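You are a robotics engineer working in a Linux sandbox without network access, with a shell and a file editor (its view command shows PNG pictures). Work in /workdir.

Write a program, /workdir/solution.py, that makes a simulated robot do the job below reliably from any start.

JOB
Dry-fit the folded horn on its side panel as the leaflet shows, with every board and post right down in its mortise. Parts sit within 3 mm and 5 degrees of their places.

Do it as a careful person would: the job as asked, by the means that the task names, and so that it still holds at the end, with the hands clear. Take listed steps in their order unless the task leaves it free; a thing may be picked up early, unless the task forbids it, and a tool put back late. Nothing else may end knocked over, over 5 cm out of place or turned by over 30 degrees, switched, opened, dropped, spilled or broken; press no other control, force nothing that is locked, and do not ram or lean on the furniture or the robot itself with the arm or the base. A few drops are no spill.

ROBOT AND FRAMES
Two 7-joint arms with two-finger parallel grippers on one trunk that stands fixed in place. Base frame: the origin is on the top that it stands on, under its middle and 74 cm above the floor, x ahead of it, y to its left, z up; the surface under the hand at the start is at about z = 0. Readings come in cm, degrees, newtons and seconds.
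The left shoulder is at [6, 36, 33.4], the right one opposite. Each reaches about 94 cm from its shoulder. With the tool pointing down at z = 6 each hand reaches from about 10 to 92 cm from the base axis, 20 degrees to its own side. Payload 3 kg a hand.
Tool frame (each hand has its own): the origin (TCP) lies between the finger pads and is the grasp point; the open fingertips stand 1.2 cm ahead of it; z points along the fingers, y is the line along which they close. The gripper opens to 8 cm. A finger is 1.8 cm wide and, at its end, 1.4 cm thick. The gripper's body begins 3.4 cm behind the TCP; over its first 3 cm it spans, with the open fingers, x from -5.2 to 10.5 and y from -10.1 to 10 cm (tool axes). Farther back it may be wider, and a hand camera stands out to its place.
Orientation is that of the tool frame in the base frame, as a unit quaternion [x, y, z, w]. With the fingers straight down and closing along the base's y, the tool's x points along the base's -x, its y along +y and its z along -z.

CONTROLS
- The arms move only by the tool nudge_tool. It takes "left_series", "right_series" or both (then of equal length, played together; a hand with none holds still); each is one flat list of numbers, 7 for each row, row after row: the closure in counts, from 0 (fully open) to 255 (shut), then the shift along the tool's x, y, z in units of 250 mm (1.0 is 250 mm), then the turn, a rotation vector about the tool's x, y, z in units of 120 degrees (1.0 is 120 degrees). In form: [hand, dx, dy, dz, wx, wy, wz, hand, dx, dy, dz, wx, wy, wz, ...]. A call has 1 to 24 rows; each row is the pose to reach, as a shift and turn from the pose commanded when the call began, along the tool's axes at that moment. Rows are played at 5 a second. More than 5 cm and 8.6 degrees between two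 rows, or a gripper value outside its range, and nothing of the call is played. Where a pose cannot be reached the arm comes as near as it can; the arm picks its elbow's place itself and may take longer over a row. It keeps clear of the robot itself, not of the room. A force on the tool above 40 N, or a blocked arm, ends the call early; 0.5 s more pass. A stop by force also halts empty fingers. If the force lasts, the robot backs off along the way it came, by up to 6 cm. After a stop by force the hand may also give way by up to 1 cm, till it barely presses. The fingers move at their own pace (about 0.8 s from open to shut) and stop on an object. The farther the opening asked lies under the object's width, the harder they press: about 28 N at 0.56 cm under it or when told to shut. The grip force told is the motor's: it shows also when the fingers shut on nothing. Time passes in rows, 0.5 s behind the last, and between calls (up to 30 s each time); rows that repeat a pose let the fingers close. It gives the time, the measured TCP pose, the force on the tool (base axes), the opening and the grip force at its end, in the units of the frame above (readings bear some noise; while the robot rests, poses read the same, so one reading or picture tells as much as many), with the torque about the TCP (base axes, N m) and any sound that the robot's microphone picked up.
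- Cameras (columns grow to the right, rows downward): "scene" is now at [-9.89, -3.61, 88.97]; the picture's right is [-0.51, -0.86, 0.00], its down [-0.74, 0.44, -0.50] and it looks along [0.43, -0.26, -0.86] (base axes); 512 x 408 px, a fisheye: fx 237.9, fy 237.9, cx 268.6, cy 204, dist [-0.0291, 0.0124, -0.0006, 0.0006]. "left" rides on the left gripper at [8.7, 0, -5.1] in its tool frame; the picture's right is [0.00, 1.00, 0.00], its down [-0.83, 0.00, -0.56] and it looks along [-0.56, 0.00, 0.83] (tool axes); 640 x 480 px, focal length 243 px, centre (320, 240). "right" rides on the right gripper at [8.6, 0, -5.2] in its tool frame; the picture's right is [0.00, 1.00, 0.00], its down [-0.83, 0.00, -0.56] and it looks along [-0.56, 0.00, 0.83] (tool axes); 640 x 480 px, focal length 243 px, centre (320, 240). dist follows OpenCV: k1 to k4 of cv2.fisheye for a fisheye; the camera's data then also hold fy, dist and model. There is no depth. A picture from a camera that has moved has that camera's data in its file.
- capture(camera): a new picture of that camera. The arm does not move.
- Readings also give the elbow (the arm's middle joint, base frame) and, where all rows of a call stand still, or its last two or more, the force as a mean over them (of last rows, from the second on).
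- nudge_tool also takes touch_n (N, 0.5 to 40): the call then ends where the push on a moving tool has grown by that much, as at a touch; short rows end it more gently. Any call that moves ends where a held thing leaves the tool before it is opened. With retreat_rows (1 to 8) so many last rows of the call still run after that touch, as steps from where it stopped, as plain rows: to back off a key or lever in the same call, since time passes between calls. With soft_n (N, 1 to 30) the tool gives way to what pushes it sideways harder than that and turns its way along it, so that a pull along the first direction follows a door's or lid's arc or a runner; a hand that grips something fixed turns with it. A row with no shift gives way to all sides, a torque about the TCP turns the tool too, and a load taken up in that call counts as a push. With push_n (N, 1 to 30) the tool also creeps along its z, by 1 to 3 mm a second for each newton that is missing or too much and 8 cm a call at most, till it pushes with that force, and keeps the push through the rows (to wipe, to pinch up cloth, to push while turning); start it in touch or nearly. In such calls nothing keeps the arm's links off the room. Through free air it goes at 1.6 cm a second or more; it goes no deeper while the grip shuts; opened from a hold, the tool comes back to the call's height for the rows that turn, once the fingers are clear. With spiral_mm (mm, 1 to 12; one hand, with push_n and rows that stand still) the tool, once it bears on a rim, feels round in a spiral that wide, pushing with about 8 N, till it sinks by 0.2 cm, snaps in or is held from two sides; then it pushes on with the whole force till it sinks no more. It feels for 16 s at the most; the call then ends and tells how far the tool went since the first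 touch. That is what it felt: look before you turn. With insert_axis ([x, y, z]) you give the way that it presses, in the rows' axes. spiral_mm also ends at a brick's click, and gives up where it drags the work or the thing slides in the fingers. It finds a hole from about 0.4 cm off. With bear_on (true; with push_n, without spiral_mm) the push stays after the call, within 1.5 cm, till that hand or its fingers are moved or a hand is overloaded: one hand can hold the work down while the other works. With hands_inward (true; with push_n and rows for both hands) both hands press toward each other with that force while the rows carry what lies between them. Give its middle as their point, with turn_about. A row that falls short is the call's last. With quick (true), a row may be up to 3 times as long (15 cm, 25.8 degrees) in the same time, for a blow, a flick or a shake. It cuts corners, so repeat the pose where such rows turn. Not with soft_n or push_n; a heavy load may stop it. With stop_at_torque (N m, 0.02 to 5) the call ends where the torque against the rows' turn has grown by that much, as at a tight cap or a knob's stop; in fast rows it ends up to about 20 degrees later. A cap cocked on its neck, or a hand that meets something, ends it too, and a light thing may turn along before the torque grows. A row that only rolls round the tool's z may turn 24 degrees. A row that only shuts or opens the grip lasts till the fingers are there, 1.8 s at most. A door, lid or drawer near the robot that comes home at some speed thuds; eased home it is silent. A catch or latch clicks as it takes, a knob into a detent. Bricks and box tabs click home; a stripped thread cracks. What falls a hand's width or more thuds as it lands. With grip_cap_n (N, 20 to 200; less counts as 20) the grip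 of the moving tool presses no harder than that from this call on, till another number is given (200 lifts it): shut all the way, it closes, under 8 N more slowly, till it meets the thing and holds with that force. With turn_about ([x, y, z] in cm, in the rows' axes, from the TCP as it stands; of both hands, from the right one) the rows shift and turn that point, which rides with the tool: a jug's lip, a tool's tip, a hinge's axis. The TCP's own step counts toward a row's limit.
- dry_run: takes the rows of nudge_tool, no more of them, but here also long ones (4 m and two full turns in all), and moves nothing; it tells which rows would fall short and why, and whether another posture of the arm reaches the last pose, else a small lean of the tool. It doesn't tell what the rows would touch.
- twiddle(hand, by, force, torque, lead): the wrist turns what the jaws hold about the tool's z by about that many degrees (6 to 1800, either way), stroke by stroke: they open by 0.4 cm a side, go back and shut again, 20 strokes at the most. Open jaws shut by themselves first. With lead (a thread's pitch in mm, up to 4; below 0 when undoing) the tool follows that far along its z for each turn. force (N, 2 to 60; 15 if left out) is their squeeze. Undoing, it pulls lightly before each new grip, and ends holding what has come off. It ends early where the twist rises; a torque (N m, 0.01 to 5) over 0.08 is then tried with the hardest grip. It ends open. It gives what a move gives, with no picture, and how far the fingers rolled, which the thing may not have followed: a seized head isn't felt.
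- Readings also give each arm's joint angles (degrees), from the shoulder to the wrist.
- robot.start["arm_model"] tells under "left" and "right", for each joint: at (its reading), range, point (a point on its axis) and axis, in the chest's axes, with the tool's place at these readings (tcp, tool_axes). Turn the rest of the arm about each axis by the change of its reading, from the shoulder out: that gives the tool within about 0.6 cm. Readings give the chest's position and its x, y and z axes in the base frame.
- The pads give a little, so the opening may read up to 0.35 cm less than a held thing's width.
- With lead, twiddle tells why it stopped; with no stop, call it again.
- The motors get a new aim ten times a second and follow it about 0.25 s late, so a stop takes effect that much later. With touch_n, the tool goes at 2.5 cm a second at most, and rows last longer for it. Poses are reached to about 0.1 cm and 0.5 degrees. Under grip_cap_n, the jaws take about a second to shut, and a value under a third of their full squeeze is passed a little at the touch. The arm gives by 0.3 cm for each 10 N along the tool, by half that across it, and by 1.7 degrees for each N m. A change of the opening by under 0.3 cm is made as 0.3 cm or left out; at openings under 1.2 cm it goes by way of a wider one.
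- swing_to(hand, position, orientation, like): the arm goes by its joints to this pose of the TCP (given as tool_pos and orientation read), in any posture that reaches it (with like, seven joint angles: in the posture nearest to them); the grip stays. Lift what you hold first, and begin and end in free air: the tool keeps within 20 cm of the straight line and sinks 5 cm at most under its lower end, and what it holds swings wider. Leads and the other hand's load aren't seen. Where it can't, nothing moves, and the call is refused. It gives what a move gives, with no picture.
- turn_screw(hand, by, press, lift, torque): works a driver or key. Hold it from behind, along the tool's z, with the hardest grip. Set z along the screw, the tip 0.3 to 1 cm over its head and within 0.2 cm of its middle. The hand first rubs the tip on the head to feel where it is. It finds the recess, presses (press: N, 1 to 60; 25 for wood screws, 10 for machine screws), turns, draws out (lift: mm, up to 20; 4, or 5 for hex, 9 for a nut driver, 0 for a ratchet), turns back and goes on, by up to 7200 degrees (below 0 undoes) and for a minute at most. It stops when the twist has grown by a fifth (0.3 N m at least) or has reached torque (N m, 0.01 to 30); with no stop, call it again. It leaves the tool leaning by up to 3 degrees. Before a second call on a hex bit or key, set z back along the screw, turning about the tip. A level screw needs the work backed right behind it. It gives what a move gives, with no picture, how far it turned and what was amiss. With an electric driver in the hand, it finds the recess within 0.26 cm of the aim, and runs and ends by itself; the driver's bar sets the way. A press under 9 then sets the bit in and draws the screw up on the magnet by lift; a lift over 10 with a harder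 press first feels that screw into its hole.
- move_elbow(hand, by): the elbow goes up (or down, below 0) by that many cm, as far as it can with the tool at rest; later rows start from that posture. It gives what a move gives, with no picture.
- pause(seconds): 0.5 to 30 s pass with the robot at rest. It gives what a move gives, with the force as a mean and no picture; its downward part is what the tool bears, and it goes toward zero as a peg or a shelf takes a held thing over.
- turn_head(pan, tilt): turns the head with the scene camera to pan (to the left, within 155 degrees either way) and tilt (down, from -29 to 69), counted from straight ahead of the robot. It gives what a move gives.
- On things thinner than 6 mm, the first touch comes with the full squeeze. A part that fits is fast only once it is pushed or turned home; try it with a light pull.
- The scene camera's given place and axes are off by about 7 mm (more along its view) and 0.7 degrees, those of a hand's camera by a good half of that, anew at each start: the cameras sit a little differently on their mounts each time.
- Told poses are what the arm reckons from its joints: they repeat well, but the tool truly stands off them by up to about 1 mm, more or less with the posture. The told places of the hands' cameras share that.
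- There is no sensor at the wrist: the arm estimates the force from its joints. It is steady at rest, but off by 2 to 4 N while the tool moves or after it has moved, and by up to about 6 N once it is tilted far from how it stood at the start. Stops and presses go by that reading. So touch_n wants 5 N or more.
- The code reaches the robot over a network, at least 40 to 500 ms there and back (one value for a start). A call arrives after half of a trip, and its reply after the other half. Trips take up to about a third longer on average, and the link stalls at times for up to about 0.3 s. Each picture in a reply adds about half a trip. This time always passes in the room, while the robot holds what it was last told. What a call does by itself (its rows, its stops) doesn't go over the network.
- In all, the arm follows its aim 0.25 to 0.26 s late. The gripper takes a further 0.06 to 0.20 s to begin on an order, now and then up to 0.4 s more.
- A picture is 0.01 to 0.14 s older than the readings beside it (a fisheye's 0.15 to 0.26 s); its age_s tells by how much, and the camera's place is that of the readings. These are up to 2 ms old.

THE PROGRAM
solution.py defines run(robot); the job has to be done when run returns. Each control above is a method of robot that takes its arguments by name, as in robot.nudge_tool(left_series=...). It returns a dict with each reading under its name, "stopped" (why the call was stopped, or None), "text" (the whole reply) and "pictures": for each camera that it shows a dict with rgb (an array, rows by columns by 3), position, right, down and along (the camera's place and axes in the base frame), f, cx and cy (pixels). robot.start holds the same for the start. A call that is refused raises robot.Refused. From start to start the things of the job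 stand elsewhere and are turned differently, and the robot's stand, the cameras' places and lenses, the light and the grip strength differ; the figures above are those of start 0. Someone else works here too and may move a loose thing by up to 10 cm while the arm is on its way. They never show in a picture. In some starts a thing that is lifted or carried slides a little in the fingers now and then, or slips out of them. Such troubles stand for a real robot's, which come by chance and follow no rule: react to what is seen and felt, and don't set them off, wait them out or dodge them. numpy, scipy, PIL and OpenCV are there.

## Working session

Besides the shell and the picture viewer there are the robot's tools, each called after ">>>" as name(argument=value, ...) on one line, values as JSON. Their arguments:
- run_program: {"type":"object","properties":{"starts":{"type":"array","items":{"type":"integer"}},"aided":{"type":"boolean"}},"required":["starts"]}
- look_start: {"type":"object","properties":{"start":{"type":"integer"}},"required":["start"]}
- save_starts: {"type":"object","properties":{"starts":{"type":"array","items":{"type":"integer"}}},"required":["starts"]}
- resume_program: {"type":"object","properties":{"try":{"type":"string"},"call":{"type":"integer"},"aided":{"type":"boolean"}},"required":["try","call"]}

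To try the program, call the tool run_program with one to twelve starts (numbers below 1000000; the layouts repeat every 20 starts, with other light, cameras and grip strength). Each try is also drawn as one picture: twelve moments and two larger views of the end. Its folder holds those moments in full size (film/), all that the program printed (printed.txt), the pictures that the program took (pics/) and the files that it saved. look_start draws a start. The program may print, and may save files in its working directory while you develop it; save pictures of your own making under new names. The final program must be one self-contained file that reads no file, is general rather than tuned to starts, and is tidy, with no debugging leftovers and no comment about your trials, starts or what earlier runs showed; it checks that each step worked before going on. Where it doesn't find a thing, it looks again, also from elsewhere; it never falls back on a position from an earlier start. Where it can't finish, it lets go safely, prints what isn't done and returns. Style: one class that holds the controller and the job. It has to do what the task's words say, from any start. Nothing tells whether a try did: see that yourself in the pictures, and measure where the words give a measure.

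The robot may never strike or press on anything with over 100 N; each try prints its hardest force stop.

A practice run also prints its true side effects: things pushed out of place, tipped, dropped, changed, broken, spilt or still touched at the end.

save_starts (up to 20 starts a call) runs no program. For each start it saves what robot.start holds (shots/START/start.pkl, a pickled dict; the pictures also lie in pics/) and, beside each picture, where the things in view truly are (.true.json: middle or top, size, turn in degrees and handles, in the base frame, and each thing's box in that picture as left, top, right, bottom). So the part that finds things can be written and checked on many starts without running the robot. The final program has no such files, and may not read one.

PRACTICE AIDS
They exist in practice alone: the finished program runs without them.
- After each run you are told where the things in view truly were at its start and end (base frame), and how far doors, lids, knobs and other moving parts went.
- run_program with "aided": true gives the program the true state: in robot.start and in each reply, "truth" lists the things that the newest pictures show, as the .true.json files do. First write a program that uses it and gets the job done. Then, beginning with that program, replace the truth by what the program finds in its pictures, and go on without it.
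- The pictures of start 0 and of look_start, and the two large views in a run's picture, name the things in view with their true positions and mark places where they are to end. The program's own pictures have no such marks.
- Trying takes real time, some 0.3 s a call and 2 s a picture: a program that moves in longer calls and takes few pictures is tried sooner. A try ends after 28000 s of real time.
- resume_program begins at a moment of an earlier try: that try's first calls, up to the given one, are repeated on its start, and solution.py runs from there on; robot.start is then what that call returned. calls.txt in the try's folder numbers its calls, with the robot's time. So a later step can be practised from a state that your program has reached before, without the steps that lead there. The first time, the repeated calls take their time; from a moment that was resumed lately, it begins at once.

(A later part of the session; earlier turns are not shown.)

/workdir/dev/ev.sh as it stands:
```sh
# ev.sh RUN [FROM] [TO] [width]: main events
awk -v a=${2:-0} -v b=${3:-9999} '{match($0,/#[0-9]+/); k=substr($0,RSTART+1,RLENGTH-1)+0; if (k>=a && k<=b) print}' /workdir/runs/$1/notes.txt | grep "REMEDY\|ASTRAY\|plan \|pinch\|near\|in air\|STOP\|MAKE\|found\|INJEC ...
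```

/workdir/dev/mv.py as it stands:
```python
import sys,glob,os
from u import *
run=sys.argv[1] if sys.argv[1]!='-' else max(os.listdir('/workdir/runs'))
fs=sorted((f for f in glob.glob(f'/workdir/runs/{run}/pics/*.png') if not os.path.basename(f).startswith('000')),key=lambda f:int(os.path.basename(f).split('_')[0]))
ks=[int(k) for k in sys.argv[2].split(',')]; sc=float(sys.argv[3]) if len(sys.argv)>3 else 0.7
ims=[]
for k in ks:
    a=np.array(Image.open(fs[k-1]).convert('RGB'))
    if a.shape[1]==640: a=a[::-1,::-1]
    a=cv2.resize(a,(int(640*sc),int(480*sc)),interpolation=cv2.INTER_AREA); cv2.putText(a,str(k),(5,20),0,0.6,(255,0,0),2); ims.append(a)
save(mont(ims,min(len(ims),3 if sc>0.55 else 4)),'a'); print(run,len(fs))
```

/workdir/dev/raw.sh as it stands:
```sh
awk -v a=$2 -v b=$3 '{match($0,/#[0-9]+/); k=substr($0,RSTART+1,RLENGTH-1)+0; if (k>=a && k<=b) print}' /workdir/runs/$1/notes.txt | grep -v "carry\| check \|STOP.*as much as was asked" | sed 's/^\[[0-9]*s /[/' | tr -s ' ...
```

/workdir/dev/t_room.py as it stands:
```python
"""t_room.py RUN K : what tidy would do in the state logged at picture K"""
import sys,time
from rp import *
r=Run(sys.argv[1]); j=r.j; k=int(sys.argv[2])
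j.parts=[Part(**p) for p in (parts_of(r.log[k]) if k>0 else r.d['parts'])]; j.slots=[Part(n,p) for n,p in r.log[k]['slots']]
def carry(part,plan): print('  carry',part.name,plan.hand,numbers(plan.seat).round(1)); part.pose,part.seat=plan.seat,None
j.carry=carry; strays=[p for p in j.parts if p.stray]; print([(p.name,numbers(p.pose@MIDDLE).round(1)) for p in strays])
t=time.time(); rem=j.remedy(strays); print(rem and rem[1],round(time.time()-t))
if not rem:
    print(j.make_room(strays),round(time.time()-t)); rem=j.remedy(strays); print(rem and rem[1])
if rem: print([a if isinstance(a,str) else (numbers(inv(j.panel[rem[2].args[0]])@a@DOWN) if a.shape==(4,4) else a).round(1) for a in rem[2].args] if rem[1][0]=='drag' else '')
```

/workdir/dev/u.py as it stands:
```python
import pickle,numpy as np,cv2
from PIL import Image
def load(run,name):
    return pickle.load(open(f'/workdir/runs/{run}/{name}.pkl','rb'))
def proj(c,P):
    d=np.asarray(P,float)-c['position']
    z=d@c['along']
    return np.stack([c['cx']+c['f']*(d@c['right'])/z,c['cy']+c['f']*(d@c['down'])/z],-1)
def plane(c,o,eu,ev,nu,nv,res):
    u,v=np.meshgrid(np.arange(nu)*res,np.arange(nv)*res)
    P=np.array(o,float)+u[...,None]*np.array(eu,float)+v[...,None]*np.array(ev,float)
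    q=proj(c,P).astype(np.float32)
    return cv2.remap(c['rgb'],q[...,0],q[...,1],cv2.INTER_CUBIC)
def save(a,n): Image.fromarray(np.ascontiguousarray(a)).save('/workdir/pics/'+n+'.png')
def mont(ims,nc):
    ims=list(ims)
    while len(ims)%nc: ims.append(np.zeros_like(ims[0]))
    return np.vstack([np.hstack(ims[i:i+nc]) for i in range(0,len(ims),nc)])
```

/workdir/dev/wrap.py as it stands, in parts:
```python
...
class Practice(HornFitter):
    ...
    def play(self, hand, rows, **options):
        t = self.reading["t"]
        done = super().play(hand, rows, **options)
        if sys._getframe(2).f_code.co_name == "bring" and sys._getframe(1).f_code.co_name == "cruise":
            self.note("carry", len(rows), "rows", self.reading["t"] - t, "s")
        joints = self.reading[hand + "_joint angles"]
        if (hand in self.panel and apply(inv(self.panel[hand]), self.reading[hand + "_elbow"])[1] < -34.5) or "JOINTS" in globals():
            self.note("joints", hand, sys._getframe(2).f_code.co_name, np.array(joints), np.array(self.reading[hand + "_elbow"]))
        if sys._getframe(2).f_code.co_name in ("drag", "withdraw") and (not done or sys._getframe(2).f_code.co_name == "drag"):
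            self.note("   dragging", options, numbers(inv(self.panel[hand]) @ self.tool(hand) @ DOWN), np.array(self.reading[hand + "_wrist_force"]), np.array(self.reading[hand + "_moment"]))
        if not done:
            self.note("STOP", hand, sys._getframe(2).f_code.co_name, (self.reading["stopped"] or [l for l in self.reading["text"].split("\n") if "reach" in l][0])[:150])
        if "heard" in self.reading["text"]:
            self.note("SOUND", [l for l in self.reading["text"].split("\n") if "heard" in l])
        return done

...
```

>>> run_program(starts=[74,75,76,77,78,79,80,81], aided=true)

```text
start 74: the program ran to its end; ended at 1194 s after 740 calls; force stops 0; side effects: none; picture: runs/035_start74/film.png
truly, at the start (base frame, cm): spine board middle [29.0, 26.4, 5.0], turned 0.0 degrees; long divider middle [29.0, 19.2, 5.0], turned 0.0 degrees; medium divider middle [29.0, -33.2, 5.0], turned 0.0 degrees; short divider middle [24.0, -29.6, 5.0], turned 0.0 degrees; deflector board middle [24.0, 15.6, 5.0], turned 0.0 degrees; baffle board middle [29.0, -36.8, 5.0], turned 0.0 degrees; end board middle [29.0, 22.8, 5.0], turned 0.0 degrees; end board middle [29.0, -40.4, 5.0], turned 0.0 degrees; beech brace post middle [36.0, 15.6, 5.0], turned 90.0 degrees; beech brace post middle [36.0, -29.6, 5.0], turned 90.0 degrees; leaflet middle [53.2, -8.8, 13.3], turned -87.0 degrees; ceramic resistor middle [37.5, 41.0, 1.5], turned -90.0 degrees; red capacitor middle [37.6, 49.0, 2.5], turned -90.0 degrees; ceramic resistor middle [31.8, 41.0, 1.5], turned -90.0 degrees; yellow capacitor middle [31.9, 49.0, 2.2], turned -90.0 degrees; mortised side panel middle [29.0, -7.0, 0.8], turned -90.0 degrees
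truly, at the end (base frame, cm): spine board middle [38.9, -7.0, 5.3], turned 90.0 degrees; long divider middle [27.9, -1.1, 5.3], turned 0.0 degrees; medium divider middle [31.3, -4.9, 5.3], turned 5.0 degrees; short divider middle [25.5, -10.6, 5.3], turned 5.0 degrees; deflector board middle [35.1, -17.1, 5.3], turned 45.0 degrees; baffle board middle [19.2, -2.7, 5.3], turned -90.0 degrees; end board middle [29.1, 6.8, 5.3], turned 0.0 degrees; end board middle [29.0, -20.9, 5.3], turned 0.0 degrees; beech brace post middle [23.5, -16.0, 5.3], turned 91.0 degrees; beech brace post middle [32.6, 2.9, 5.3], turned 60.0 degrees; leaflet middle [53.9, 72.0, 13.3], turned -90.0 degrees; red capacitor middle [37.6, 49.0, 2.5], turned -90.0 degrees; yellow capacitor middle [31.9, 49.0, 2.2], turned -90.0 degrees; crossover board middle [29.0, 72.0, 2.7], turned -90.0 degrees; ceramic resistor middle [37.5, 41.0, 1.5], turned -90.0 degrees; ceramic resistor middle [31.8, 41.0, 1.5], turned -90.0 degrees
All boards and posts are down in their mortises.
[355s #54] INJECT post 21

start 75: the program ran to its end; ended at 1634 s after 1014 calls; force stops 16, the hardest at 40 N; side effects: none; picture: runs/035_start75/film.png
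truly, at the start (base frame, cm): spine board middle [29.0, 11.4, 5.0], turned 0.0 degrees; long divider middle [29.0, 4.2, 5.0], turned 0.0 degrees; medium divider middle [29.0, -48.2, 5.0], turned 0.0 degrees; short divider middle [24.0, -44.6, 5.0], turned 0.0 degrees; deflector board middle [24.0, 0.6, 5.0], turned 0.0 degrees; baffle board middle [29.0, -51.8, 5.0], turned 0.0 degrees; end board middle [29.0, 7.8, 5.0], turned 0.0 degrees; end board middle [29.0, -55.4, 5.0], turned 0.0 degrees; beech brace post middle [36.0, 0.6, 5.0], turned 90.0 degrees; beech brace post middle [36.0, -44.6, 5.0], turned 90.0 degrees; leaflet middle [53.7, -24.9, 13.3], turned -89.0 degrees; ceramic resistor middle [37.5, 26.0, 1.5], turned -90.0 degrees; mortised side panel middle [29.0, -22.0, 0.8], turned -90.0 degrees; ceramic resistor middle [31.8, 26.0, 1.5], turned -90.0 degrees; terminal plug middle [26.1, 26.0, 1.7], turned -90.0 degrees; red capacitor middle [37.6, 34.0, 2.5], turned -90.0 degrees
truly, at the end (base frame, cm): spine board middle [41.5, -21.9, 1.5], turned 90.0 degrees; long divider middle [28.9, 4.2, 5.0], turned 0.0 degrees; medium divider middle [28.9, -48.2, 5.0], turned 0.0 degrees; short divider middle [24.1, -44.6, 5.0], turned 0.0 degrees; deflector board middle [24.1, 0.6, 5.0], turned 0.0 degrees; baffle board middle [28.9, -51.8, 5.0], turned 0.0 degrees; end board middle [29.0, 7.8, 5.0], turned 0.0 degrees; end board middle [29.0, -55.4, 5.0], turned 0.0 degrees; beech brace post middle [36.0, 0.6, 5.0], turned 91.0 degrees; beech brace post middle [36.0, -44.6, 5.0], turned 89.0 degrees; leaflet middle [53.8, 57.0, 13.3], turned -90.0 degrees; crossover board middle [29.0, 57.0, 2.7], turned -90.0 degrees; large copper coil middle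 [37.0, 79.0, 1.3], turned 90.0 degrees
Stopped: no way was found to go on. Not fitted: spine, long divider, medium divider, short divider, deflector, post, post, baffle, end board, end board.
[476s #75] INJECT baffle 21

start 76: the program ran to its end; ended at 1015 s after 574 calls; force stops 2, the hardest at 43 N; side effects: none; picture: runs/035_start76/film.png
truly, at the start (base frame, cm): spine board middle [39.0, 16.4, 5.0], turned 0.0 degrees; long divider middle [39.0, 9.2, 5.0], turned 0.0 degrees; medium divider middle [39.0, -43.2, 5.0], turned 0.0 degrees; short divider middle [34.0, -39.6, 5.0], turned 0.0 degrees; deflector board middle [34.0, 5.6, 5.0], turned 0.0 degrees; baffle board middle [39.0, -46.8, 5.0], turned 0.0 degrees; end board middle [39.0, 12.8, 5.0], turned 0.0 degrees; end board middle [39.0, -50.4, 5.0], turned 0.0 degrees; beech brace post middle [46.0, 5.6, 5.0], turned 90.0 degrees; beech brace post middle [46.0, -39.6, 5.0], turned 90.0 degrees; leaflet middle [64.3, -21.1, 13.3], turned -90.0 degrees; ceramic resistor middle [47.5, 31.0, 1.5], turned -90.0 degrees; red capacitor middle [47.6, 39.0, 2.5], turned -90.0 degrees; mortised side panel middle [39.0, -17.0, 0.8], turned -90.0 degrees; leaflet middle [63.9, 62.0, 13.3], turned -90.0 degrees
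truly, at the end (base frame, cm): spine board middle [48.9, -16.9, 5.3], turned 90.0 degrees; long divider middle [37.8, -7.9, 3.0], turned 0.0 degrees; medium divider middle [41.1, -11.4, 3.0], turned 2.0 degrees; short divider middle [35.4, -16.7, 2.8], turned 2.0 degrees; deflector board middle [43.3, -24.1, 2.0], turned 28.0 degrees; baffle board middle [29.1, -12.7, 5.3], turned -90.0 degrees; end board middle [39.0, 12.8, 5.0], turned 0.0 degrees; end board middle [39.0, -50.4, 5.0], turned 0.0 degrees; beech brace post middle [33.5, -26.0, 5.3], turned 90.0 degrees; beech brace post middle [42.9, -1.2, 2.4], turned -175.0 degrees; crossover board middle [39.0, 62.0, 2.7], turned -90.0 degrees; leaflet middle [63.9, 62.0, 13.3], turned -90.0 degrees; yellow capacitor middle [41.9, 39.0, 2.2], turned -90.0 degrees
Stopped: no way was found to go on. Not fitted: long divider, medium divider, short divider, deflector, post, end board, end board.
[299s #66] INJECT long divider 17

start 77: the program ran to its end; ended at 956 s after 612 calls; force stops 0; side effects: none; picture: runs/035_start77/film.png
truly, at the start (base frame, cm): spine board middle [29.0, 26.4, 5.0], turned 0.0 degrees; long divider middle [29.0, 19.2, 5.0], turned 0.0 degrees; medium divider middle [29.0, -33.2, 5.0], turned 0.0 degrees; short divider middle [24.0, -29.6, 5.0], turned 0.0 degrees; deflector board middle [24.0, 15.6, 5.0], turned 0.0 degrees; baffle board middle [29.0, -36.8, 5.0], turned 0.0 degrees; end board middle [29.0, 22.8, 5.0], turned 0.0 degrees; end board middle [29.0, -40.4, 5.0], turned 0.0 degrees; beech brace post middle [36.0, 15.6, 5.0], turned 90.0 degrees; leaflet middle [54.7, -6.2, 13.3], turned -90.0 degrees; ceramic resistor middle [37.5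, 41.0, 1.5], turned -90.0 degrees; red capacitor middle [37.6, 49.0, 2.5], turned -90.0 degrees; ceramic resistor middle [31.8, 41.0, 1.5], turned -90.0 degrees; yellow capacitor middle [31.9, 49.0, 2.2], turned -90.0 degrees; terminal plug middle [26.1, 41.0, 1.7], turned -90.0 degrees; blue capacitor middle [26.0, 49.0, 2.0], turned -90.0 degrees
truly, at the end (base frame, cm): spine board middle [38.9, -7.0, 5.3], turned 90.0 degrees; long divider middle [28.0, -1.0, 5.3], turned 0.0 degrees; medium divider middle [31.3, -4.9, 5.3], turned -175.0 degrees; short divider middle [25.6, -10.6, 5.3], turned 5.0 degrees; deflector board middle [35.1, -17.1, 5.3], turned 45.0 degrees; baffle board middle [19.2, -2.7, 5.3], turned -90.0 degrees; end board middle [29.1, 6.9, 5.3], turned 0.0 degrees; end board middle [29.0, -20.8, 5.3], turned 0.0 degrees; beech brace post middle [23.5, -16.0, 5.3], turned 90.0 degrees; beech brace post middle [32.5, 2.9, 5.3], turned 90.0 degrees; leaflet middle [53.9, 72.0, 13.3], turned -90.0 degrees; red capacitor middle [37.6, 49.0, 2.5], turned -90.0 degrees; yellow capacitor middle [31.9, 49.0, 2.2], turned -90.0 degrees; crossover board middle [29.0, 72.0, 2.7], turned -90.0 degrees; ceramic resistor middle [37.5, 41.0, 1.5], turned -90.0 degrees; ceramic resistor middle [31.8, 41.0, 1.5], turned -90.0 degrees
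All boards and posts are down in their mortises.
[210s #36] INJECT medium divider 16

start 78: the program ran to its end; ended at 934 s after 586 calls; force stops 0; side effects: none; picture: runs/035_start78/film.png
truly, at the start (base frame, cm): spine board middle [34.0, 21.4, 5.0], turned 0.0 degrees; long divider middle [34.0, 14.2, 5.0], turned 0.0 degrees; medium divider middle [34.0, -38.2, 5.0], turned 0.0 degrees; short divider middle [29.0, -34.6, 5.0], turned 0.0 degrees; deflector board middle [29.0, 10.6, 5.0], turned 0.0 degrees; baffle board middle [34.0, -41.8, 5.0], turned 0.0 degrees; end board middle [34.0, 17.8, 5.0], turned 0.0 degrees; end board middle [34.0, -45.4, 5.0], turned 0.0 degrees; beech brace post middle [41.0, 10.6, 5.0], turned 90.0 degrees; beech brace post middle [41.0, -34.6, 5.0], turned 90.0 degrees; leaflet middle [58.8, -13.0, 13.3], turned -91.0 degrees; mortised side panel middle [34.0, -12.0, 0.8], turned -90.0 degrees; red capacitor middle [42.6, 44.0, 2.5], turned -90.0 degrees; yellow capacitor middle [36.8, 44.0, 2.2], turned -90.0 degrees
truly, at the end (base frame, cm): spine board middle [43.8, -11.9, 5.3], turned -90.0 degrees; long divider middle [32.9, -6.0, 5.3], turned 0.0 degrees; medium divider middle [36.3, -9.9, 5.3], turned 5.0 degrees; short divider middle [30.5, -15.5, 5.3], turned 5.0 degrees; deflector board middle [40.1, -22.1, 5.3], turned 45.0 degrees; baffle board middle [24.1, -7.7, 5.3], turned -90.0 degrees; end board middle [34.0, 1.9, 5.3], turned 0.0 degrees; end board middle [33.9, -25.8, 5.3], turned 180.0 degrees; beech brace post middle [28.5, -21.0, 5.3], turned 90.0 degrees; beech brace post middle [37.5, -2.1, 5.3], turned 89.0 degrees; leaflet middle [58.8, 67.0, 13.3],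 turned -90.0 degrees; crossover board middle [34.0, 67.0, 2.7], turned -90.0 degrees; yellow capacitor middle [36.8, 44.0, 2.2], turned -90.0 degrees; red capacitor middle [42.6, 44.0, 2.5], turned -90.0 degrees
All boards and posts are down in their mortises.
[384s #73] INJECT short divider 20

start 79: the program ran to its end; ended at 822 s after 456 calls; force stops 0; side effects: none; picture: runs/035_start79/film.png
truly, at the start (base frame, cm): spine board middle [29.0, 16.4, 5.0], turned 0.0 degrees; long divider middle [29.0, 9.2, 5.0], turned 0.0 degrees; medium divider middle [29.0, -43.2, 5.0], turned 0.0 degrees; short divider middle [24.0, -39.6, 5.0], turned 0.0 degrees; deflector board middle [24.0, 5.6, 5.0], turned 0.0 degrees; baffle board middle [29.0, -46.8, 5.0], turned 0.0 degrees; end board middle [29.0, 12.8, 5.0], turned 0.0 degrees; end board middle [29.0, -50.4, 5.0], turned 0.0 degrees; beech brace post middle [36.0, 5.6, 5.0], turned 90.0 degrees; beech brace post middle [36.0, -39.6, 5.0], turned 90.0 degrees; leaflet middle [53.8, -19.8, 13.3], turned -87.0 degrees; mortised side panel middle [29.0, -17.0, 0.8], turned -90.0 degrees; ceramic resistor middle [37.5, 31.0, 1.5], turned -90.0 degrees; ceramic resistor middle [31.8, 31.0, 1.5], turned -90.0 degrees; red capacitor middle [37.6, 39.0, 2.5], turned -90.0 degrees; yellow capacitor middle [31.8, 39.0, 2.2], turned -90.0 degrees
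truly, at the end (base frame, cm): spine board middle [38.9, -17.1, 5.3], turned 90.0 degrees; long divider middle [27.9, -11.1, 5.3], turned 0.0 degrees; medium divider middle [31.3, -14.9, 5.3], turned 5.0 degrees; short divider middle [25.6, -20.6, 5.3], turned 5.0 degrees; deflector board middle [35.2, -27.1, 5.3], turned 45.0 degrees; baffle board middle [19.2, -12.8, 5.3], turned -90.0 degrees; end board middle [29.1, -30.9, 5.3], turned 0.0 degrees; end board middle [29.0, -3.2, 5.3], turned 0.0 degrees; beech brace post middle [23.5, -26.0, 5.3], turned 91.0 degrees; beech brace post middle [32.5, -7.1, 5.3], turned 89.0 degrees; leaflet middle [53.8, 62.0, 13.3], turned -90.0 degrees; crossover board middle [29.0, 62.0, 2.7], turned -90.0 degrees; red capacitor middle [37.6, 39.0, 2.5], turned -90.0 degrees; yellow capacitor middle [31.8, 39.0, 2.2], turned -90.0 degrees
All boards and posts are down in their mortises.
[470s #67] INJECT baffle 14

start 80: the program ran to its end; ended at 1786 s after 832 calls; force stops 0; side effects: none; picture: runs/035_start80/film.png
truly, at the start (base frame, cm): spine board middle [39.0, 11.4, 5.0], turned 0.0 degrees; long divider middle [39.0, 4.2, 5.0], turned 0.0 degrees; medium divider middle [39.0, -48.2, 5.0], turned 0.0 degrees; short divider middle [34.0, -44.6, 5.0], turned 0.0 degrees; deflector board middle [34.0, 0.6, 5.0], turned 0.0 degrees; baffle board middle [39.0, -51.8, 5.0], turned 0.0 degrees; end board middle [39.0, 7.8, 5.0], turned 0.0 degrees; end board middle [39.0, -55.4, 5.0], turned 0.0 degrees; beech brace post middle [46.0, 0.6, 5.0], turned 90.0 degrees; beech brace post middle [46.0, -44.6, 5.0], turned 90.0 degrees; ceramic resistor middle [47.5, 26.0, 1.5], turned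 -90.0 degrees; ceramic resistor middle [41.8, 26.0, 1.5], turned -90.0 degrees; red capacitor middle [47.6, 34.0, 2.5], turned -90.0 degrees; mortised side panel middle [39.0, -22.0, 0.8], turned -90.0 degrees; leaflet middle [62.9, -22.7, 13.3], turned -89.0 degrees; yellow capacitor middle [41.8, 34.0, 2.2], turned -90.0 degrees
truly, at the end (base frame, cm): spine board middle [48.9, -22.1, 5.3], turned -90.0 degrees; long divider middle [37.9, -16.0, 5.3], turned 180.0 degrees; medium divider middle [41.2, -19.9, 5.3], turned 5.0 degrees; short divider middle [35.5, -25.6, 5.3], turned 5.0 degrees; deflector board middle [45.1, -32.1, 5.3], turned 45.0 degrees; baffle board middle [29.1, -17.7, 5.3], turned -90.0 degrees; end board middle [39.0, -8.2, 5.3], turned 0.0 degrees; end board middle [38.9, -35.9, 5.3], turned 0.0 degrees; beech brace post middle [33.5, -31.0, 5.3], turned 77.0 degrees; beech brace post middle [42.5, -12.1, 5.3], turned 90.0 degrees; crossover board middle [39.0, 57.0, 2.7], turned -90.0 degrees; leaflet middle [63.8, 57.0, 13.3], turned -90.0 degrees; large copper coil middle [47.0, 79.0, 1.3], turned 90.0 degrees
All boards and posts are down in their mortises.
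[160s #24] INJECT spine 13

start 81: the program ran to its end; ended at 1498 s after 950 calls; force stops 0; side effects: none; picture: runs/035_start81/film.png
truly, at the start (base frame, cm): spine board middle [34.0, 11.4, 5.0], turned 0.0 degrees; long divider middle [34.0, 4.2, 5.0], turned 0.0 degrees; medium divider middle [34.0, -48.2, 5.0], turned 0.0 degrees; short divider middle [29.0, -44.6, 5.0], turned 0.0 degrees; deflector board middle [29.0, 0.6, 5.0], turned 0.0 degrees; baffle board middle [34.0, -51.8, 5.0], turned 0.0 degrees; end board middle [34.0, 7.8, 5.0], turned 0.0 degrees; end board middle [34.0, -55.4, 5.0], turned 0.0 degrees; beech brace post middle [41.0, 0.6, 5.0], turned 90.0 degrees; beech brace post middle [41.0, -44.6, 5.0], turned 90.0 degrees; leaflet middle [59.3, -29.3, 13.3], turned -89.0 degrees; ceramic resistor middle [42.5, 26.0, 1.5], turned -90.0 degrees; mortised side panel middle [34.0, -22.0, 0.8], turned -90.0 degrees; ceramic resistor middle [36.8, 26.0, 1.5], turned -90.0 degrees; red capacitor middle [42.6, 34.0, 2.5], turned -90.0 degrees; yellow capacitor middle [36.8, 34.0, 2.2], turned -90.0 degrees
truly, at the end (base frame, cm): spine board middle [43.9, -22.0, 5.3], turned -90.0 degrees; long divider middle [32.9, -16.1, 5.3], turned 0.0 degrees; medium divider middle [36.3, -19.9, 5.3], turned 5.0 degrees; short divider middle [30.5, -25.6, 5.3], turned 5.0 degrees; deflector board middle [40.1, -32.1, 5.3], turned 46.0 degrees; baffle board middle [24.1, -17.8, 5.3], turned -90.0 degrees; end board middle [34.0, -35.9, 5.3], turned 0.0 degrees; end board middle [33.9, -8.2, 5.3], turned 0.0 degrees; beech brace post middle [37.5, -12.1, 5.3], turned 89.0 degrees; beech brace post middle [28.5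, -31.0, 5.3], turned -66.0 degrees; leaflet middle [58.8, 57.0, 13.3], turned -90.0 degrees; crossover board middle [34.0, 57.0, 2.7], turned -90.0 degrees; large copper coil middle [42.0, 79.0, 1.3], turned 90.0 degrees
All boards and posts are down in their mortises.
[306s #54] INJECT post 19
```

```bash
cd /workdir/dev; ./ev.sh 035_start75 70 9999 120 | head -90; echo; ./ev.sh 035_start76 23 9999 120 | head -70
```

```text
[#75] plan baffle left (180, 0, (0.0), 0, 2.7)
[#75] INJECT baffle 21
[#75] STOP left fly INJECTED DROP
[#75] ASTRAY
[#86] found spine [13.5 0.05 1.95 90.76 0.19 66.15] 0.95
[#86] found end board [-0.15 25.58 0.22 0.6 -0.23 89.11] 0.91
[#86] found baffle [-15.43 5.19 -0.58 -88.9 3.16 89.94] 0.81
[#86] REMEDY end board ('pinch', 'left', (3.0), (9.0), (-1.0), (-0.0))
[#86] pinch end board left [ 9.29 25.69 1.11 0.6 -0.23 -0.89]
[#89] near [ 0.01 0.02 -0.09 -0.05 -0.03 0.97] 0.96
[#89] pinched -0.29 7.45
[#90] in air [-0.14 -0.23 -0.04 0.28] 0.82
[#91] plan end board right (0, 0, (4.0), 0, 2.7)
[#106] found spine [13.42 0.03 1.97 90.85 0.12 66.12] 0.91
[#106] found baffle [-15.51 5.13 -0.54 -89.11 3.75 89.94] 0.86
[#106] REMEDY baffle ('pinch', 'left', (-5.0), (4.0), (-0.0), (1.0))
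[#106] pinch baffle left [-15.63 13.48 1.02 -89.1 -8.25 -0.06]
[#109] near [0.04 0.06 0.07 0.63 0.08 0.02] 0.96
[#109] pinched 0.23 7.45
[#110] in air [-0.18 -0.1 0.14 0.43] 0.72
[#111] plan baffle right (0, 180, (0.0), 10, 1.9)
[#126] found spine [13.42 0.03 2.01 90.8 0.03 66.12] 0.93
[#126] REMEDY spine ('drag', 90)
[#126] STOP left drag row 8 (left hand): touch
[#126] STOP left drag row 7 (left hand): touch
[#126] STOP left drag row 18 (left hand): touch
[#137] found spine [13.5 0.08 1.83 90.31 0.21 68.71] 0.96
[#137] REMEDY spine ('drag', 90)
[#137] STOP right drag row 9 (right hand): touch
[#137] STOP right drag row 8 (right hand): touch
[#137] STOP right drag row 18 (right hand): touch
2 [#137] STOP right drag row 5 (right hand): touch
[#148] found spine [13.57 0.02 1.3 89.75 0. 77.13] 0.94
[#148] MAKE ROOM post
[#150] plan post left (330, 0, 0, 25, 2.3)
[#154] MAKE ROOM post
[#156] plan post right (300, 0, 0, 0, 2.7)
[#160] MAKE ROOM deflector
[#162] plan deflector left (0, 0, (0.0), 0, 2.7)
[#166] MAKE ROOM short divider
[#168] plan short divider right (180, 0, (-2.5), 25, 1.5)
[#172] MAKE ROOM medium divider
[#174] plan medium divider right (180, 0, (-2.0), 10, 2.3)
[#178] MAKE ROOM long divider
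[#180] plan long divider left (180, 0, (0.0), 0, 2.7)
[#195] found spine [13.59 0.04 1.29 89.56 0.3 77.47] 0.89
[#195] REMEDY spine ('drag', 180)
[#195] STOP right drag row 20 (right hand): touch
[#195] STOP right drag row 2 (right hand): the force on the tool passed its limit at 40 N (the readings are from after t
[#195] STOP right drag row 6 (right hand): the force on the tool passed its limit at 40 N (the readings are from after t
[#195] STOP right drag row 6 (right hand): touch
[#195] STOP right drag row 2 (right hand): the force on the tool passed its limit at 40 N (the readings are from after t
[#195] STOP right drag row 4 (right hand): the force on the tool passed its limit at 40 N (the readings are from after t
[#195] STOP right drag row 7 (right hand): the force on the tool passed its limit at 40 N (the readings are from after t
[#195] STOP right drag row 2 (right hand): the force on the tool passed its limit at 40 N (the readings are from after t
[#195] STOP right drag row 1 (right hand): the force on the tool passed its limit at 40 N (the readings are from after t
[#195] STOP right drag row 7 (right hand): touch
[#195] STOP right drag row 2 (right hand): the force on the tool passed its limit at 40 N (the readings are from after t
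[#195] STOP right drag row 4 (right hand): the force on the tool passed its limit at 40 N (the readings are from after t
[#195] STOP right drag row 7 (right hand): the force on the tool passed its limit at 40 N (the readings are from after t
[#195] STOP right drag row 2 (right hand): the force on the tool passed its limit at 40 N (the readings are from after t
[#195] STOP right drag row 6 (right hand): the force on the tool passed its limit at 40 N (the readings are from after t
[#195] STOP right drag row 7 (right hand): touch
[#195] STOP right drag row 2 (right hand): the force on the tool passed its limit at 40 N (the readings are from after t
[#195] STOP right drag row 6 (right hand): the force on the tool passed its limit at 40 N (the readings are from after t
[#195] STOP right drag row 1 (right hand): the force on the tool passed its limit at 40 N (the readings are from after t
[#206] found spine [ 12.39 0.36 0.12 -89.95 0.07 -104.86] 0.91
[#206] REMEDY spine ('drag', 180)
[#206] STOP left drag row 14 (left hand): touch
[#206] STOP left drag row 11 (left hand): touch
[#206] STOP left drag row 9 (left hand): touch
[#206] STOP left drag row 6 (left hand): touch
[#217] found spine [ 12.51 0.21 0.05 -90. -0.19 75.43] 0.86
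[#217] REMEDY spine ('drag', 180)
[#217] STOP right drag row 13 (right hand): touch
[#217] STOP right drag row 11 (right hand): the force on the tool passed its limit at 40 N (the readings are from after 
[#217] STOP right drag row 7 (right hand): touch
[#217] STOP right drag row 5 (right hand): touch
[#217] STOP right drag row 6 (right hand): touch
[#217] STOP right drag row 5 (right hand): touch
[#217] STOP right drag row 13 (right hand): touch
[#217] STOP right drag row 5 (right hand): touch
[#228] found spine [ 12.41 0.14 0.1 90.02 0.02 104.76] 0.89
[#240] found spine [ 12.46 0.18 0.07 90.08 0.16 104.61] 0.88
[#251] found spine [ 12.41 0.08 0.1 90.03 0.19 104.7 ] 0.88
[#262] found spine [ 12.5 0.21 0.1 90.08 0.1 104.44] 0.86
[#274] found spine [ 12.45 0.13 0.07 -89.91 0.03 75.2 ] 0.88

[#24] plan spine right (0, 0, (0.0), 0, 2.7)
[#24] STOP right fly row 8 (right hand): the held thing left the tool
[#24] ASTRAY
[#35] found spine [ -0.47 33.36 3.83 179.88 -1.22 -0.06] 0.87
[#47] found spine [-0.49 33.38 3.78 -0.19 1.06 -0.11] 0.9
[#47] REMEDY spine ('take', 'right', 180, 0)
[#49] plan spine right (180, 180, (0.0), 0, 2.7)
[#66] plan long divider left (180, 180, (0.0), 0, 2.7)
[#66] INJECT long divider 17
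[#66] STOP left fly INJECTED DROP
[#67] SLID long divider [ 0. 0. -3.68 0. 0. -0. ]
[#73] plan medium divider right (0, 0, (0.0), 0, 1.9)
[#79] plan short divider right (180, 180, (-3.0), 0, 2.7)
[#85] plan deflector right (0, 0, (0.0), 0, 2.7)
[#93] plan post right (300, 0, 0, 0, 2.7)
[#99] plan post left (330, 0, 0, 0, 2.7)
[#106] plan baffle right (0, 0, (0.0), 0, 2.7)
[#106] STOP right fly row 5 (right hand): the force on the tool passed its limit at 40 N (the readings are from after th
[#107] SLID baffle [ 0.11 -0. -3.35 0. -1.08 -0. ]
[#117] plan end board right (0, 0, (0.0), 0, 2.7)
[#118] STOP right bring row 5 (right hand): touch
[#119] STOP right bring row 3 (right hand): touch
[#120] STOP right bring row 4 (right hand): touch
[#121] STOP right insert row 8 (right hand): the force on the tool passed its limit at 43 N (the readings are from after
[#126] ASTRAY
[#137] found short divider [ -3.56 0.35 1.3 -178.51 -0.04 77.13] 0.93
[#137] found deflector [ 4.31 -7.1 0.47 27.5 0.1 89.77] 0.97
[#137] found medium divider [ 2.09 5.56 1.54 -177.84 -0.01 75.44] 0.92
[#137] found long divider [ -1.2 9.08 1.53 -179.67 -0.01 76.03] 0.96
[#137] found post [ 3.86 16.94 0.84 -89.78 64.68 -179.52] 0.76
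[#149] found short divider [ -3.51 0.33 1.25 -178.41 0.63 77.79] 0.87
[#149] found medium divider [ 2.12 5.55 1.51 2.25 -0.72 -75.16] 0.88
[#149] found long divider [ -1.14 9.08 1.47 -179.75 0.37 75.32] 0.9
[#149] found deflector [ 4.34 -7.05 0.55 -152.45 0.3 89.94] 0.72
[#149] found post [ 3.91 15.74 1.11 -82.4 87.86 3.43] 0.88
[#160] found deflector [ 4.32 -7.09 0.43 -152.37 0.19 90.2 ] 0.99
[#160] found short divider [ -3.55 0.36 1.18 -178.55 0.5 77.72] 0.93
[#160] found post [ -5.51 -8.98 3.83 -93.74 -0.07 -179.9 ] 0.8
[#160] found medium divider [ 2.09 5.59 1.49 -178.01 0.54 75.44] 0.9
[#160] found long divider [ -1.19 9.08 1.58 -179.72 -0.13 75.95] 0.95
[#160] found post [ 3.73 17.17 1.56 109.17 77.48 12.72] 0.66
[#171] found short divider [ -3.53 0.32 1.3 -178.22 -0.06 77.45] 0.96
[#171] found deflector [ 4.31 -7.09 0.56 -152.13 1.03 89.64] 0.8
[#171] found medium divider [ 2.08 5.54 1.5 -177.82 0.78 75.78] 0.87
[#171] found long divider [ -1.18 9.07 1.5 -179.47 0.31 76.15] 0.81
[#171] found post [ 3.9 15.77 1.09 -87.28 87.75 179.05] 0.9
[#182] found deflector [ 4.31 -7.11 0.47 -152.39 0.35 89.71] 0.97
[#182] found short divider [ -3.56 0.34 1.28 -178.48 0.35 77.37] 0.91
[#182] found medium divider [ 2.06 5.55 1.53 -177.94 0.65 75.17] 0.93
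[#182] found long divider [ -1.18 9.08 1.49 -179.6 0.1 76.05] 0.94
[#182] found post [ 3.92 15.81 0.79 94.04 87.75 -0.57] 0.74
[#194] found short divider [ -3.54 0.34 1.23 -178.31 0.6 77.48] 0.93
[#194] found deflector [ 4.32 -7.06 0.49 -152.28 0.3 89.75] 0.84
[#194] found medium divider [ 2.09 5.55 1.5 -177.68 0.39 75.19] 0.95
[#194] found long divider [ -1.18 9.08 1.47 -179.6 0.2 74.96] 0.97
[#194] found post [ 3.88 15.76 1.25 -85.09 86.08 -178.89] 0.92
```

```bash
cd /workdir/dev; ./raw.sh 035_start75 195 217 130 | grep -v STOP | sed "s/dragging //; s/'touch_n': //" | cut -c1-95 | head -75
```

```text
[#195] found spine [13.59 0.04 1.29 89.56 0.3 77.47] 0.89
[#195] REMEDY spine ('drag', 180)
[#195] {10} [13.43 0.12 4.28 0.4 -0.11 0.11] [-0.9 0.6 -0.2] [ 0.09 -0.27 -0.05]
[#195] {7} [13.43 0.15 1.74 0.4 -0. 0.11] [-1.3 1.3 0.2] [-0.14 -0.24 0.11]
[#195] {} [13.48 0.2 1.72 0.4 0.11 0. ] [-2.1 2.8 3.2] [-0.07 -0.33 -0.12]
[#195] {12} [12.88 0.16 1.85 0.4 0.11 0. ] [-2. 1.2 4. ] [-0.1 -0.3 -0.1]
[#195] {} [12.88 0.14 2.41 0.4 0. 0. ] [ 0.7 0.4 -0.8] [-0.01 0.12 -0.18]
[#195] {7} [12.95 0.18 1.84 0.4 0.11 0. ] [-1.6 -0.1 1. ] [ 0.13 -0.28 -0.11]
[#195] {} [12.9 0.18 1.87 0.4 0.11 0. ] [-2. 0.6 -0.5] [-0.01 -0.36 -0.23]
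[#195] {12} [12.72 0.15 1.88 0.29 0.11 0. ] [-1.9 1.7 2.2] [ 0.06 -0.23 -0.06]
[#195] {} [12.75 0.16 2.49 0.4 0. 0. ] [0.1 1. 0.5] [-0.04 -0.15 -0.04]
[#195] {7} [12.8 0.15 1.9 0.4 0.11 0. ] [0. 1.9 0.9] [ 0.08 -0.03 -0.04]
[#195] {} [12.75 0.11 2.03 0.4 0.23 0. ] [-2.1 -1.4 0.7] [ 0.3 -0.37 -0.06]
[#195] {12} [12.81 0.19 1.86 0.4 0.23 0. ] [-1.7 1.5 1.2] [-0.06 -0.2 -0.12]
[#195] {} [12.79 0.16 2.42 0.4 0. 0. ] [-1.4 -0.9 -1.3] [ 0.03 -0.28 -0.11]
[#195] {7} [12.83 0.19 1.86 0.4 0.11 0. ] [-0.9 2.1 1.7] [ 0.16 -0.27 -0.12]
[#195] {} [12.85 0.22 1.86 0.4 0.11 0. ] [-0.3 0.9 -0.6] [ 0.18 -0.16 -0.1 ]
[#195] {12} [12.59 0.2 1.94 0.4 0.11 0. ] [-2.3 1.7 1.1] [ 0.11 -0.4 -0.04]
[#195] {} [12.58 0.18 2.53 0.4 0. 0. ] [-1.7 0.3 -0.7] [ 0.05 -0.31 -0.09]
[#195] {7} [12.63 0.26 1.93 0.4 0.11 0. ] [-1.6 0.8 -0.3] [ 0.08 -0.28 -0.05]
[#195] {} [12.68 0.28 1.91 0.4 0.11 0. ] [-1.5 0.6 1. ] [ 0.01 -0.41 0.02]
[#195] {12} [12.23 0.31 2.02 0.4 0.11 0. ] [-1.3 0.6 2.9] [ 0.11 -0.15 -0.07]
[#195] {} [12.21 0.27 2.59 0.4 0. 0. ] [-0.8 1.8 -0.2] [-0.11 -0.31 -0.21]
[#195] {7} [12.28 0.27 2.01 0.4 0.11 0. ] [-1.1 1.7 0.5] [ 0.05 -0.22 -0.16]
[#195] {} [12.27 0.26 2. 0.4 0.11 0. ] [-0.8 1.5 0.5] [-0.15 -0.05 -0.03]
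[#195] {12} [11.76 0.29 2.17 0.4 0.23 0. ] [-1.8 0.4 0.1] [ 0.24 -0.19 -0.15]
[#195] {} [11.81 0.32 2.14 0.4 0.11 0. ] [-1.2 0.2 0.3] [ 0.03 -0.31 0. ]
[#206] found spine [ 12.39 0.36 0.12 -89.95 0.07 -104.86] 0.91
[#206] REMEDY spine ('drag', 180)
[#206] {10} [9.52 0.52 3.64 0.13 0. 0.46] [ 1. -0.5 0.7] [0.04 0.02 0.08]
[#206] {7} [9.49 0.5 2.06 0.13 0. 0.46] [ 0.7 -0.3 1.7] [-0.01 0.04 0.09]
[#206] {} [9.49 0.5 2.05 0.13 0. 0.46] [-0.1 1.1 4.8] [-0.04 0.04 0.09]
[#206] {12} [6.43 0.53 1.82 0.13 0. 0.46] [ 0.4 -0.2 0. ] [ 0.06 0.09 -0.03]
[#206] {} [6.45 0.52 2.47 0.13 0. 0.46] [ 1.3 -0.5 0.4] [ 0.12 0.16 -0.07]
[#206] {7} [6.53 0.47 1.19 0.13 0. 0.46] [ 0.9 -0.2 1.1] [0.05 0.07 0.12]
[#206] {} [ 6.52 0.47 1.18 0.13 -0.11 0.34] [ 1.7 -0.2 4.3] [0.01 0.08 0.11]
[#206] {12} [5.5 0.42 1.17 0.36 0. 0.23] [0.5 1.7 4.3] [0.03 0.21 0.07]
[#206] {} [5.64 0.49 1.58 0.36 0. 0.34] [ 1.3 -0.2 -0.2] [0.02 0.14 0.01]
[#206] {7} [5.64 0.5 1.17 0.36 0. 0.34] [0.9 0.1 1. ] [0.04 0.16 0.02]
[#206] {} [ 5.64 0.5 1.17 0.36 -0.11 0.23] [0. 2.2 5. ] [0.02 0.18 0.02]
[#206] {12} [ 3.7 0.38 1.16 0.59 -0.12 0.23] [6.7 1.4 4.6] [-0.05 0.24 0.07]
[#206] {} [3.55 0.41 1.55 0.36 0. 0.34] [ 0.6 -0.5 -1.1] [ 0.07 0. -0.06]
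[#217] found spine [ 12.51 0.21 0.05 -90. -0.19 75.43] 0.86
[#217] REMEDY spine ('drag', 180)
[#217] {10} [ 9.55 0.19 3.79 -0.17 0. 0. ] [-1. 0.6 0. ] [ 0.25 -0.15 0.02]
[#217] {7} [ 9.51 0.17 2.14 -0.17 0. 0. ] [ 1.2 -0.1 0.7] [ 0.26 -0.01 -0.2 ]
[#217] {} [ 9.51 0.17 2.13 -0.17 0. 0. ] [-0.3 -0.9 6.1] [ 0.24 0.04 -0.19]
[#217] {12} [ 6.73 0.18 2.12 -0.17 -0.34 0. ] [ 3. -0.9 5.6] [ 0.08 -0.33 0.02]
[#217] {} [ 6.51 0.13 2.53 -0.17 0. 0. ] [-0.7 0.8 0.2] [ 0.06 -0.06 -0.09]
[#217] {7} [ 6.5 0.16 1.25 -0.17 0. 0. ] [-0.1 -0.6 5.1] [ 0.22 -0.16 0. ]
[#217] {} [ 6.52 0.17 1.24 -0.17 0. 0. ] [-2.4 -1.4 5.8] [0.26 0.04 0.04]
[#217] {12} [ 5.98 0.11 1.23 -0.17 0. 0. ] [-2.2 -0.6 4.5] [ 0.21 -0.2 -0.08]
[#217] {} [ 5.96 0.12 1.63 -0.17 0. 0. ] [-0.7 -1.3 0.3] [ 0.33 -0.2 -0.08]
[#217] {7} [ 5.98 0.15 1.23 -0.17 0. 0. ] [-0.4 0.5 1.2] [ 0.19 -0.18 -0.08]
[#217] {} [ 5.98 0.15 1.23 -0.17 0. 0. ] [-1.6 -0.3 7.3] [ 0.18 -0.15 -0.1 ]
[#217] {12} [ 5.46 0.19 1.21 -0.06 0.11 -0. ] [-4.2 -0.6 4.3] [ 0.15 -0.21 -0.02]
[#217] {} [ 5.57 0.15 1.65 -0.17 0. 0. ] [-1.1 0.2 -0.6] [ 0.28 -0.24 -0.12]
[#217] {7} [ 5.53 0.16 1.26 -0.17 0. 0. ] [-1.4 -0.5 1.2] [ 0.19 -0.35 -0.02]
[#217] {} [ 5.53 0.17 1.26 -0.17 0. 0. ] [-4.2 -3.1 7.9] [ 0.19 -0.35 -0.02]
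[#217] {12} [ 4.07 0.28 1.23 -0.17 0. 0. ] [-0.6 1.7 1.2] [-0.01 -0.07 -0.04]
[#217] {} [ 4.06 0.22 1.63 -0.17 0. 0. ] [ 0. -0.5 -0.5] [ 0.21 -0.1 -0.08]
[#217] {7} [ 4.08 0.2 1.24 -0.17 0. 0. ] [-1.1 0.8 -0.3] [-0.03 -0.17 -0.15]
[#217] {} [ 4.08 0.2 1.24 -0.17 0. 0. ] [-2.5 0.1 6.2] [-0.03 -0.15 -0.17]
[#217] {12} [ 3.69 0.18 1.22 -0.17 -0.11 0. ] [ 1.4 -0.5 5.4] [ 0.06 -0.11 -0.09]
[#217] {} [ 3.52 0.15 1.63 -0.17 0. 0. ] [-1.1 0.9 -0.3] [ 0.01 -0.3 0. ]
```

```bash
cd /workdir/dev; ./raw.sh 035_start76 104 126 130 | head -50; python3 t_room.py 035_start76 138; python3 mv.py 035_start76 107,111,117,118,131,132 0.66
```

```text
[#104] opening [32 32] 0.6 0.23
[#104] tuck right [ 19.2 -26.4 -41.3 163.3 -27. 40.4 -141.7] [ -17.6 -21.3 0.6 164.5 0.7 36.9 -161.4] [-0.05 0.01 0.02 0.22 -0.07 
[#105] inspect baffle right [ 0.01 0.01 0.07 -0.02 0. 0. ] 0.94
[#106] in hand [-0.03 0.09 0.03 0.01 0.07] 0.83
[#106] plan baffle right (0, 0, (0.0), 0, 2.7)
[#106] STOP right fly stopped in row 5 (right hand): the force on the tool passed its limit at 40 N (the readings are from after t
[#107] truth [-0.14 0. -3.35] 0
[#107] in hand [ 0.01 0. -3.35 -0.04 -1.08] 0.61
[#107] SLID baffle [ 0.11 -0. -3.35 0. -1.08 -0. ]
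[#108] truth [-0.22 -0.03 0.02] 1
[#108] in hand [-0.13 0.01 -3.43 -0.03 -0.84] 0.7
[#108] moved baffle [-0.11 0. -0.08 0. 1.08 0. ]
[#108] mortise [ 0.07 0. -0. 0.01] 0.03
[#109] truth [-0.19 -0. 0.09] 1
[#109] in hand [ 0.01 0.01 -3.37 -0.03 -1.16] 0.64
[#109] moved baffle [ 0.12 -0. 0.06 0. -1.16 -0. ]
[#110] truth [-0.31 0.02 0.05] 2
[#110] in hand [-0.14 -0. -3.4 -0.08 -0.19] 0.66
[#110] moved baffle [-0.12 0. -0.03 0. 1.16 0. ]
[#110] insert 0 0 [ 0.01 -0.07 0.41 0.09 1.53 -0.06] [-0.6, -0.1, -0.9]
[#111] truth [-0.22 -0.07 0.08] 2
[#111] in hand [-0.16 -0. -3.46 -0.15 0.32] 0.69
[#111] moved baffle [-0. 0. -0.07 -0. 0. 0. ]
[#112] truth [-0.34 0. 0.1 ] 2
[#112] in hand [-0.21 -0.01 -3.42 -0.1 1.52] 0.68
[#112] moved baffle [-0.16 0. 0.04 0. 1.52 0. ]
[#112] insert -0.2 0 [-0.37 -0.07 0.42 -0.08 1.59 -0.22] [1.8, -1.3, -0.5]
[#113] truth [-0.37 -0.09 0.09] 2
[#113] in hand [ 0.02 -0. -3.46 -0.11 2.05] 0.63
[#113] moved baffle [-0.05 0. -0.04 0. 0.53 0. ]
[#114] truth [-0.28 -0.01 0.15] 1
[#114] in hand [ 0.02 -0.01 -3.47 -0.12 2.33] 0.6
[#114] moved baffle [-0.03 0. -0.01 0. 0.28 0. ]
[#114] insert 0.2 0 [ 0.32 -0.14 0.02 -0.07 0.05 0.01] [-0.6, -1.5, 15.1]
[#115] inspect baffle right [-0.02 -0.06 0.04 0.02 0. 0. ] 0.88
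[#116] inspect end board right [ 0.2 0.03 0.02 -0.01 0. 0. ] 0.95
[#117] in hand [ 0.02 -0.06 0.05 -0.04 0.14] 0.93
[#117] plan end board right (0, 0, (0.0), 0, 2.7)
[#118] truth [0.13 0.07 0.16] 1
[#118] in hand [-0. 0. -0.01 0.12 0.04] 0.87
[#118] mortise [0. 0. 0. 0.] 0.0
[#119] truth [0.09 0.08 0.18] 1
[#119] in hand [ 0.01 0.01 -0.01 0.09 -0.51] 0.86
[#120] truth [0.14 0.02 0.09] 3
[#120] in hand [ 0.05 0. 0. 0.09 -1.81] 0.81
[#120] moved end board [ 0.19 -0. 0.01 0. -1.81 -0. ]
[#121] truth [0.14 0.06 0.16] 5
[#121] in hand [ 0.04 0. 0.03 0.06 -5.06] 0.94
[#121] moved end board [ 0.34 -0. 0.01 0. -3.25 -0. ]
[#121] STOP right insert stopped in row 8 (right hand): the force on the tool passed its limit at 43 N (the readings are from afte
[('short divider', array([  -3.6,    0.4,    1.3, -178.5,   -0. ,   77.1])), ('deflector', array([   4.3,   -7.1,    0.5, -152.5,   -0.1,   90.2])), ('medium divider', array([   2.1,    5.6,    1.5, -177.8,   -0. ,   75.4])), ('long divider', array([  -1.2,    9.1,    1.5, -179.7,   -0. ,   76. ])), ('post', array([  3.9,  16.9,   0.8, 179.7,   0. , 115.3]))]
None 22
False 67
None
035_start76 194
```

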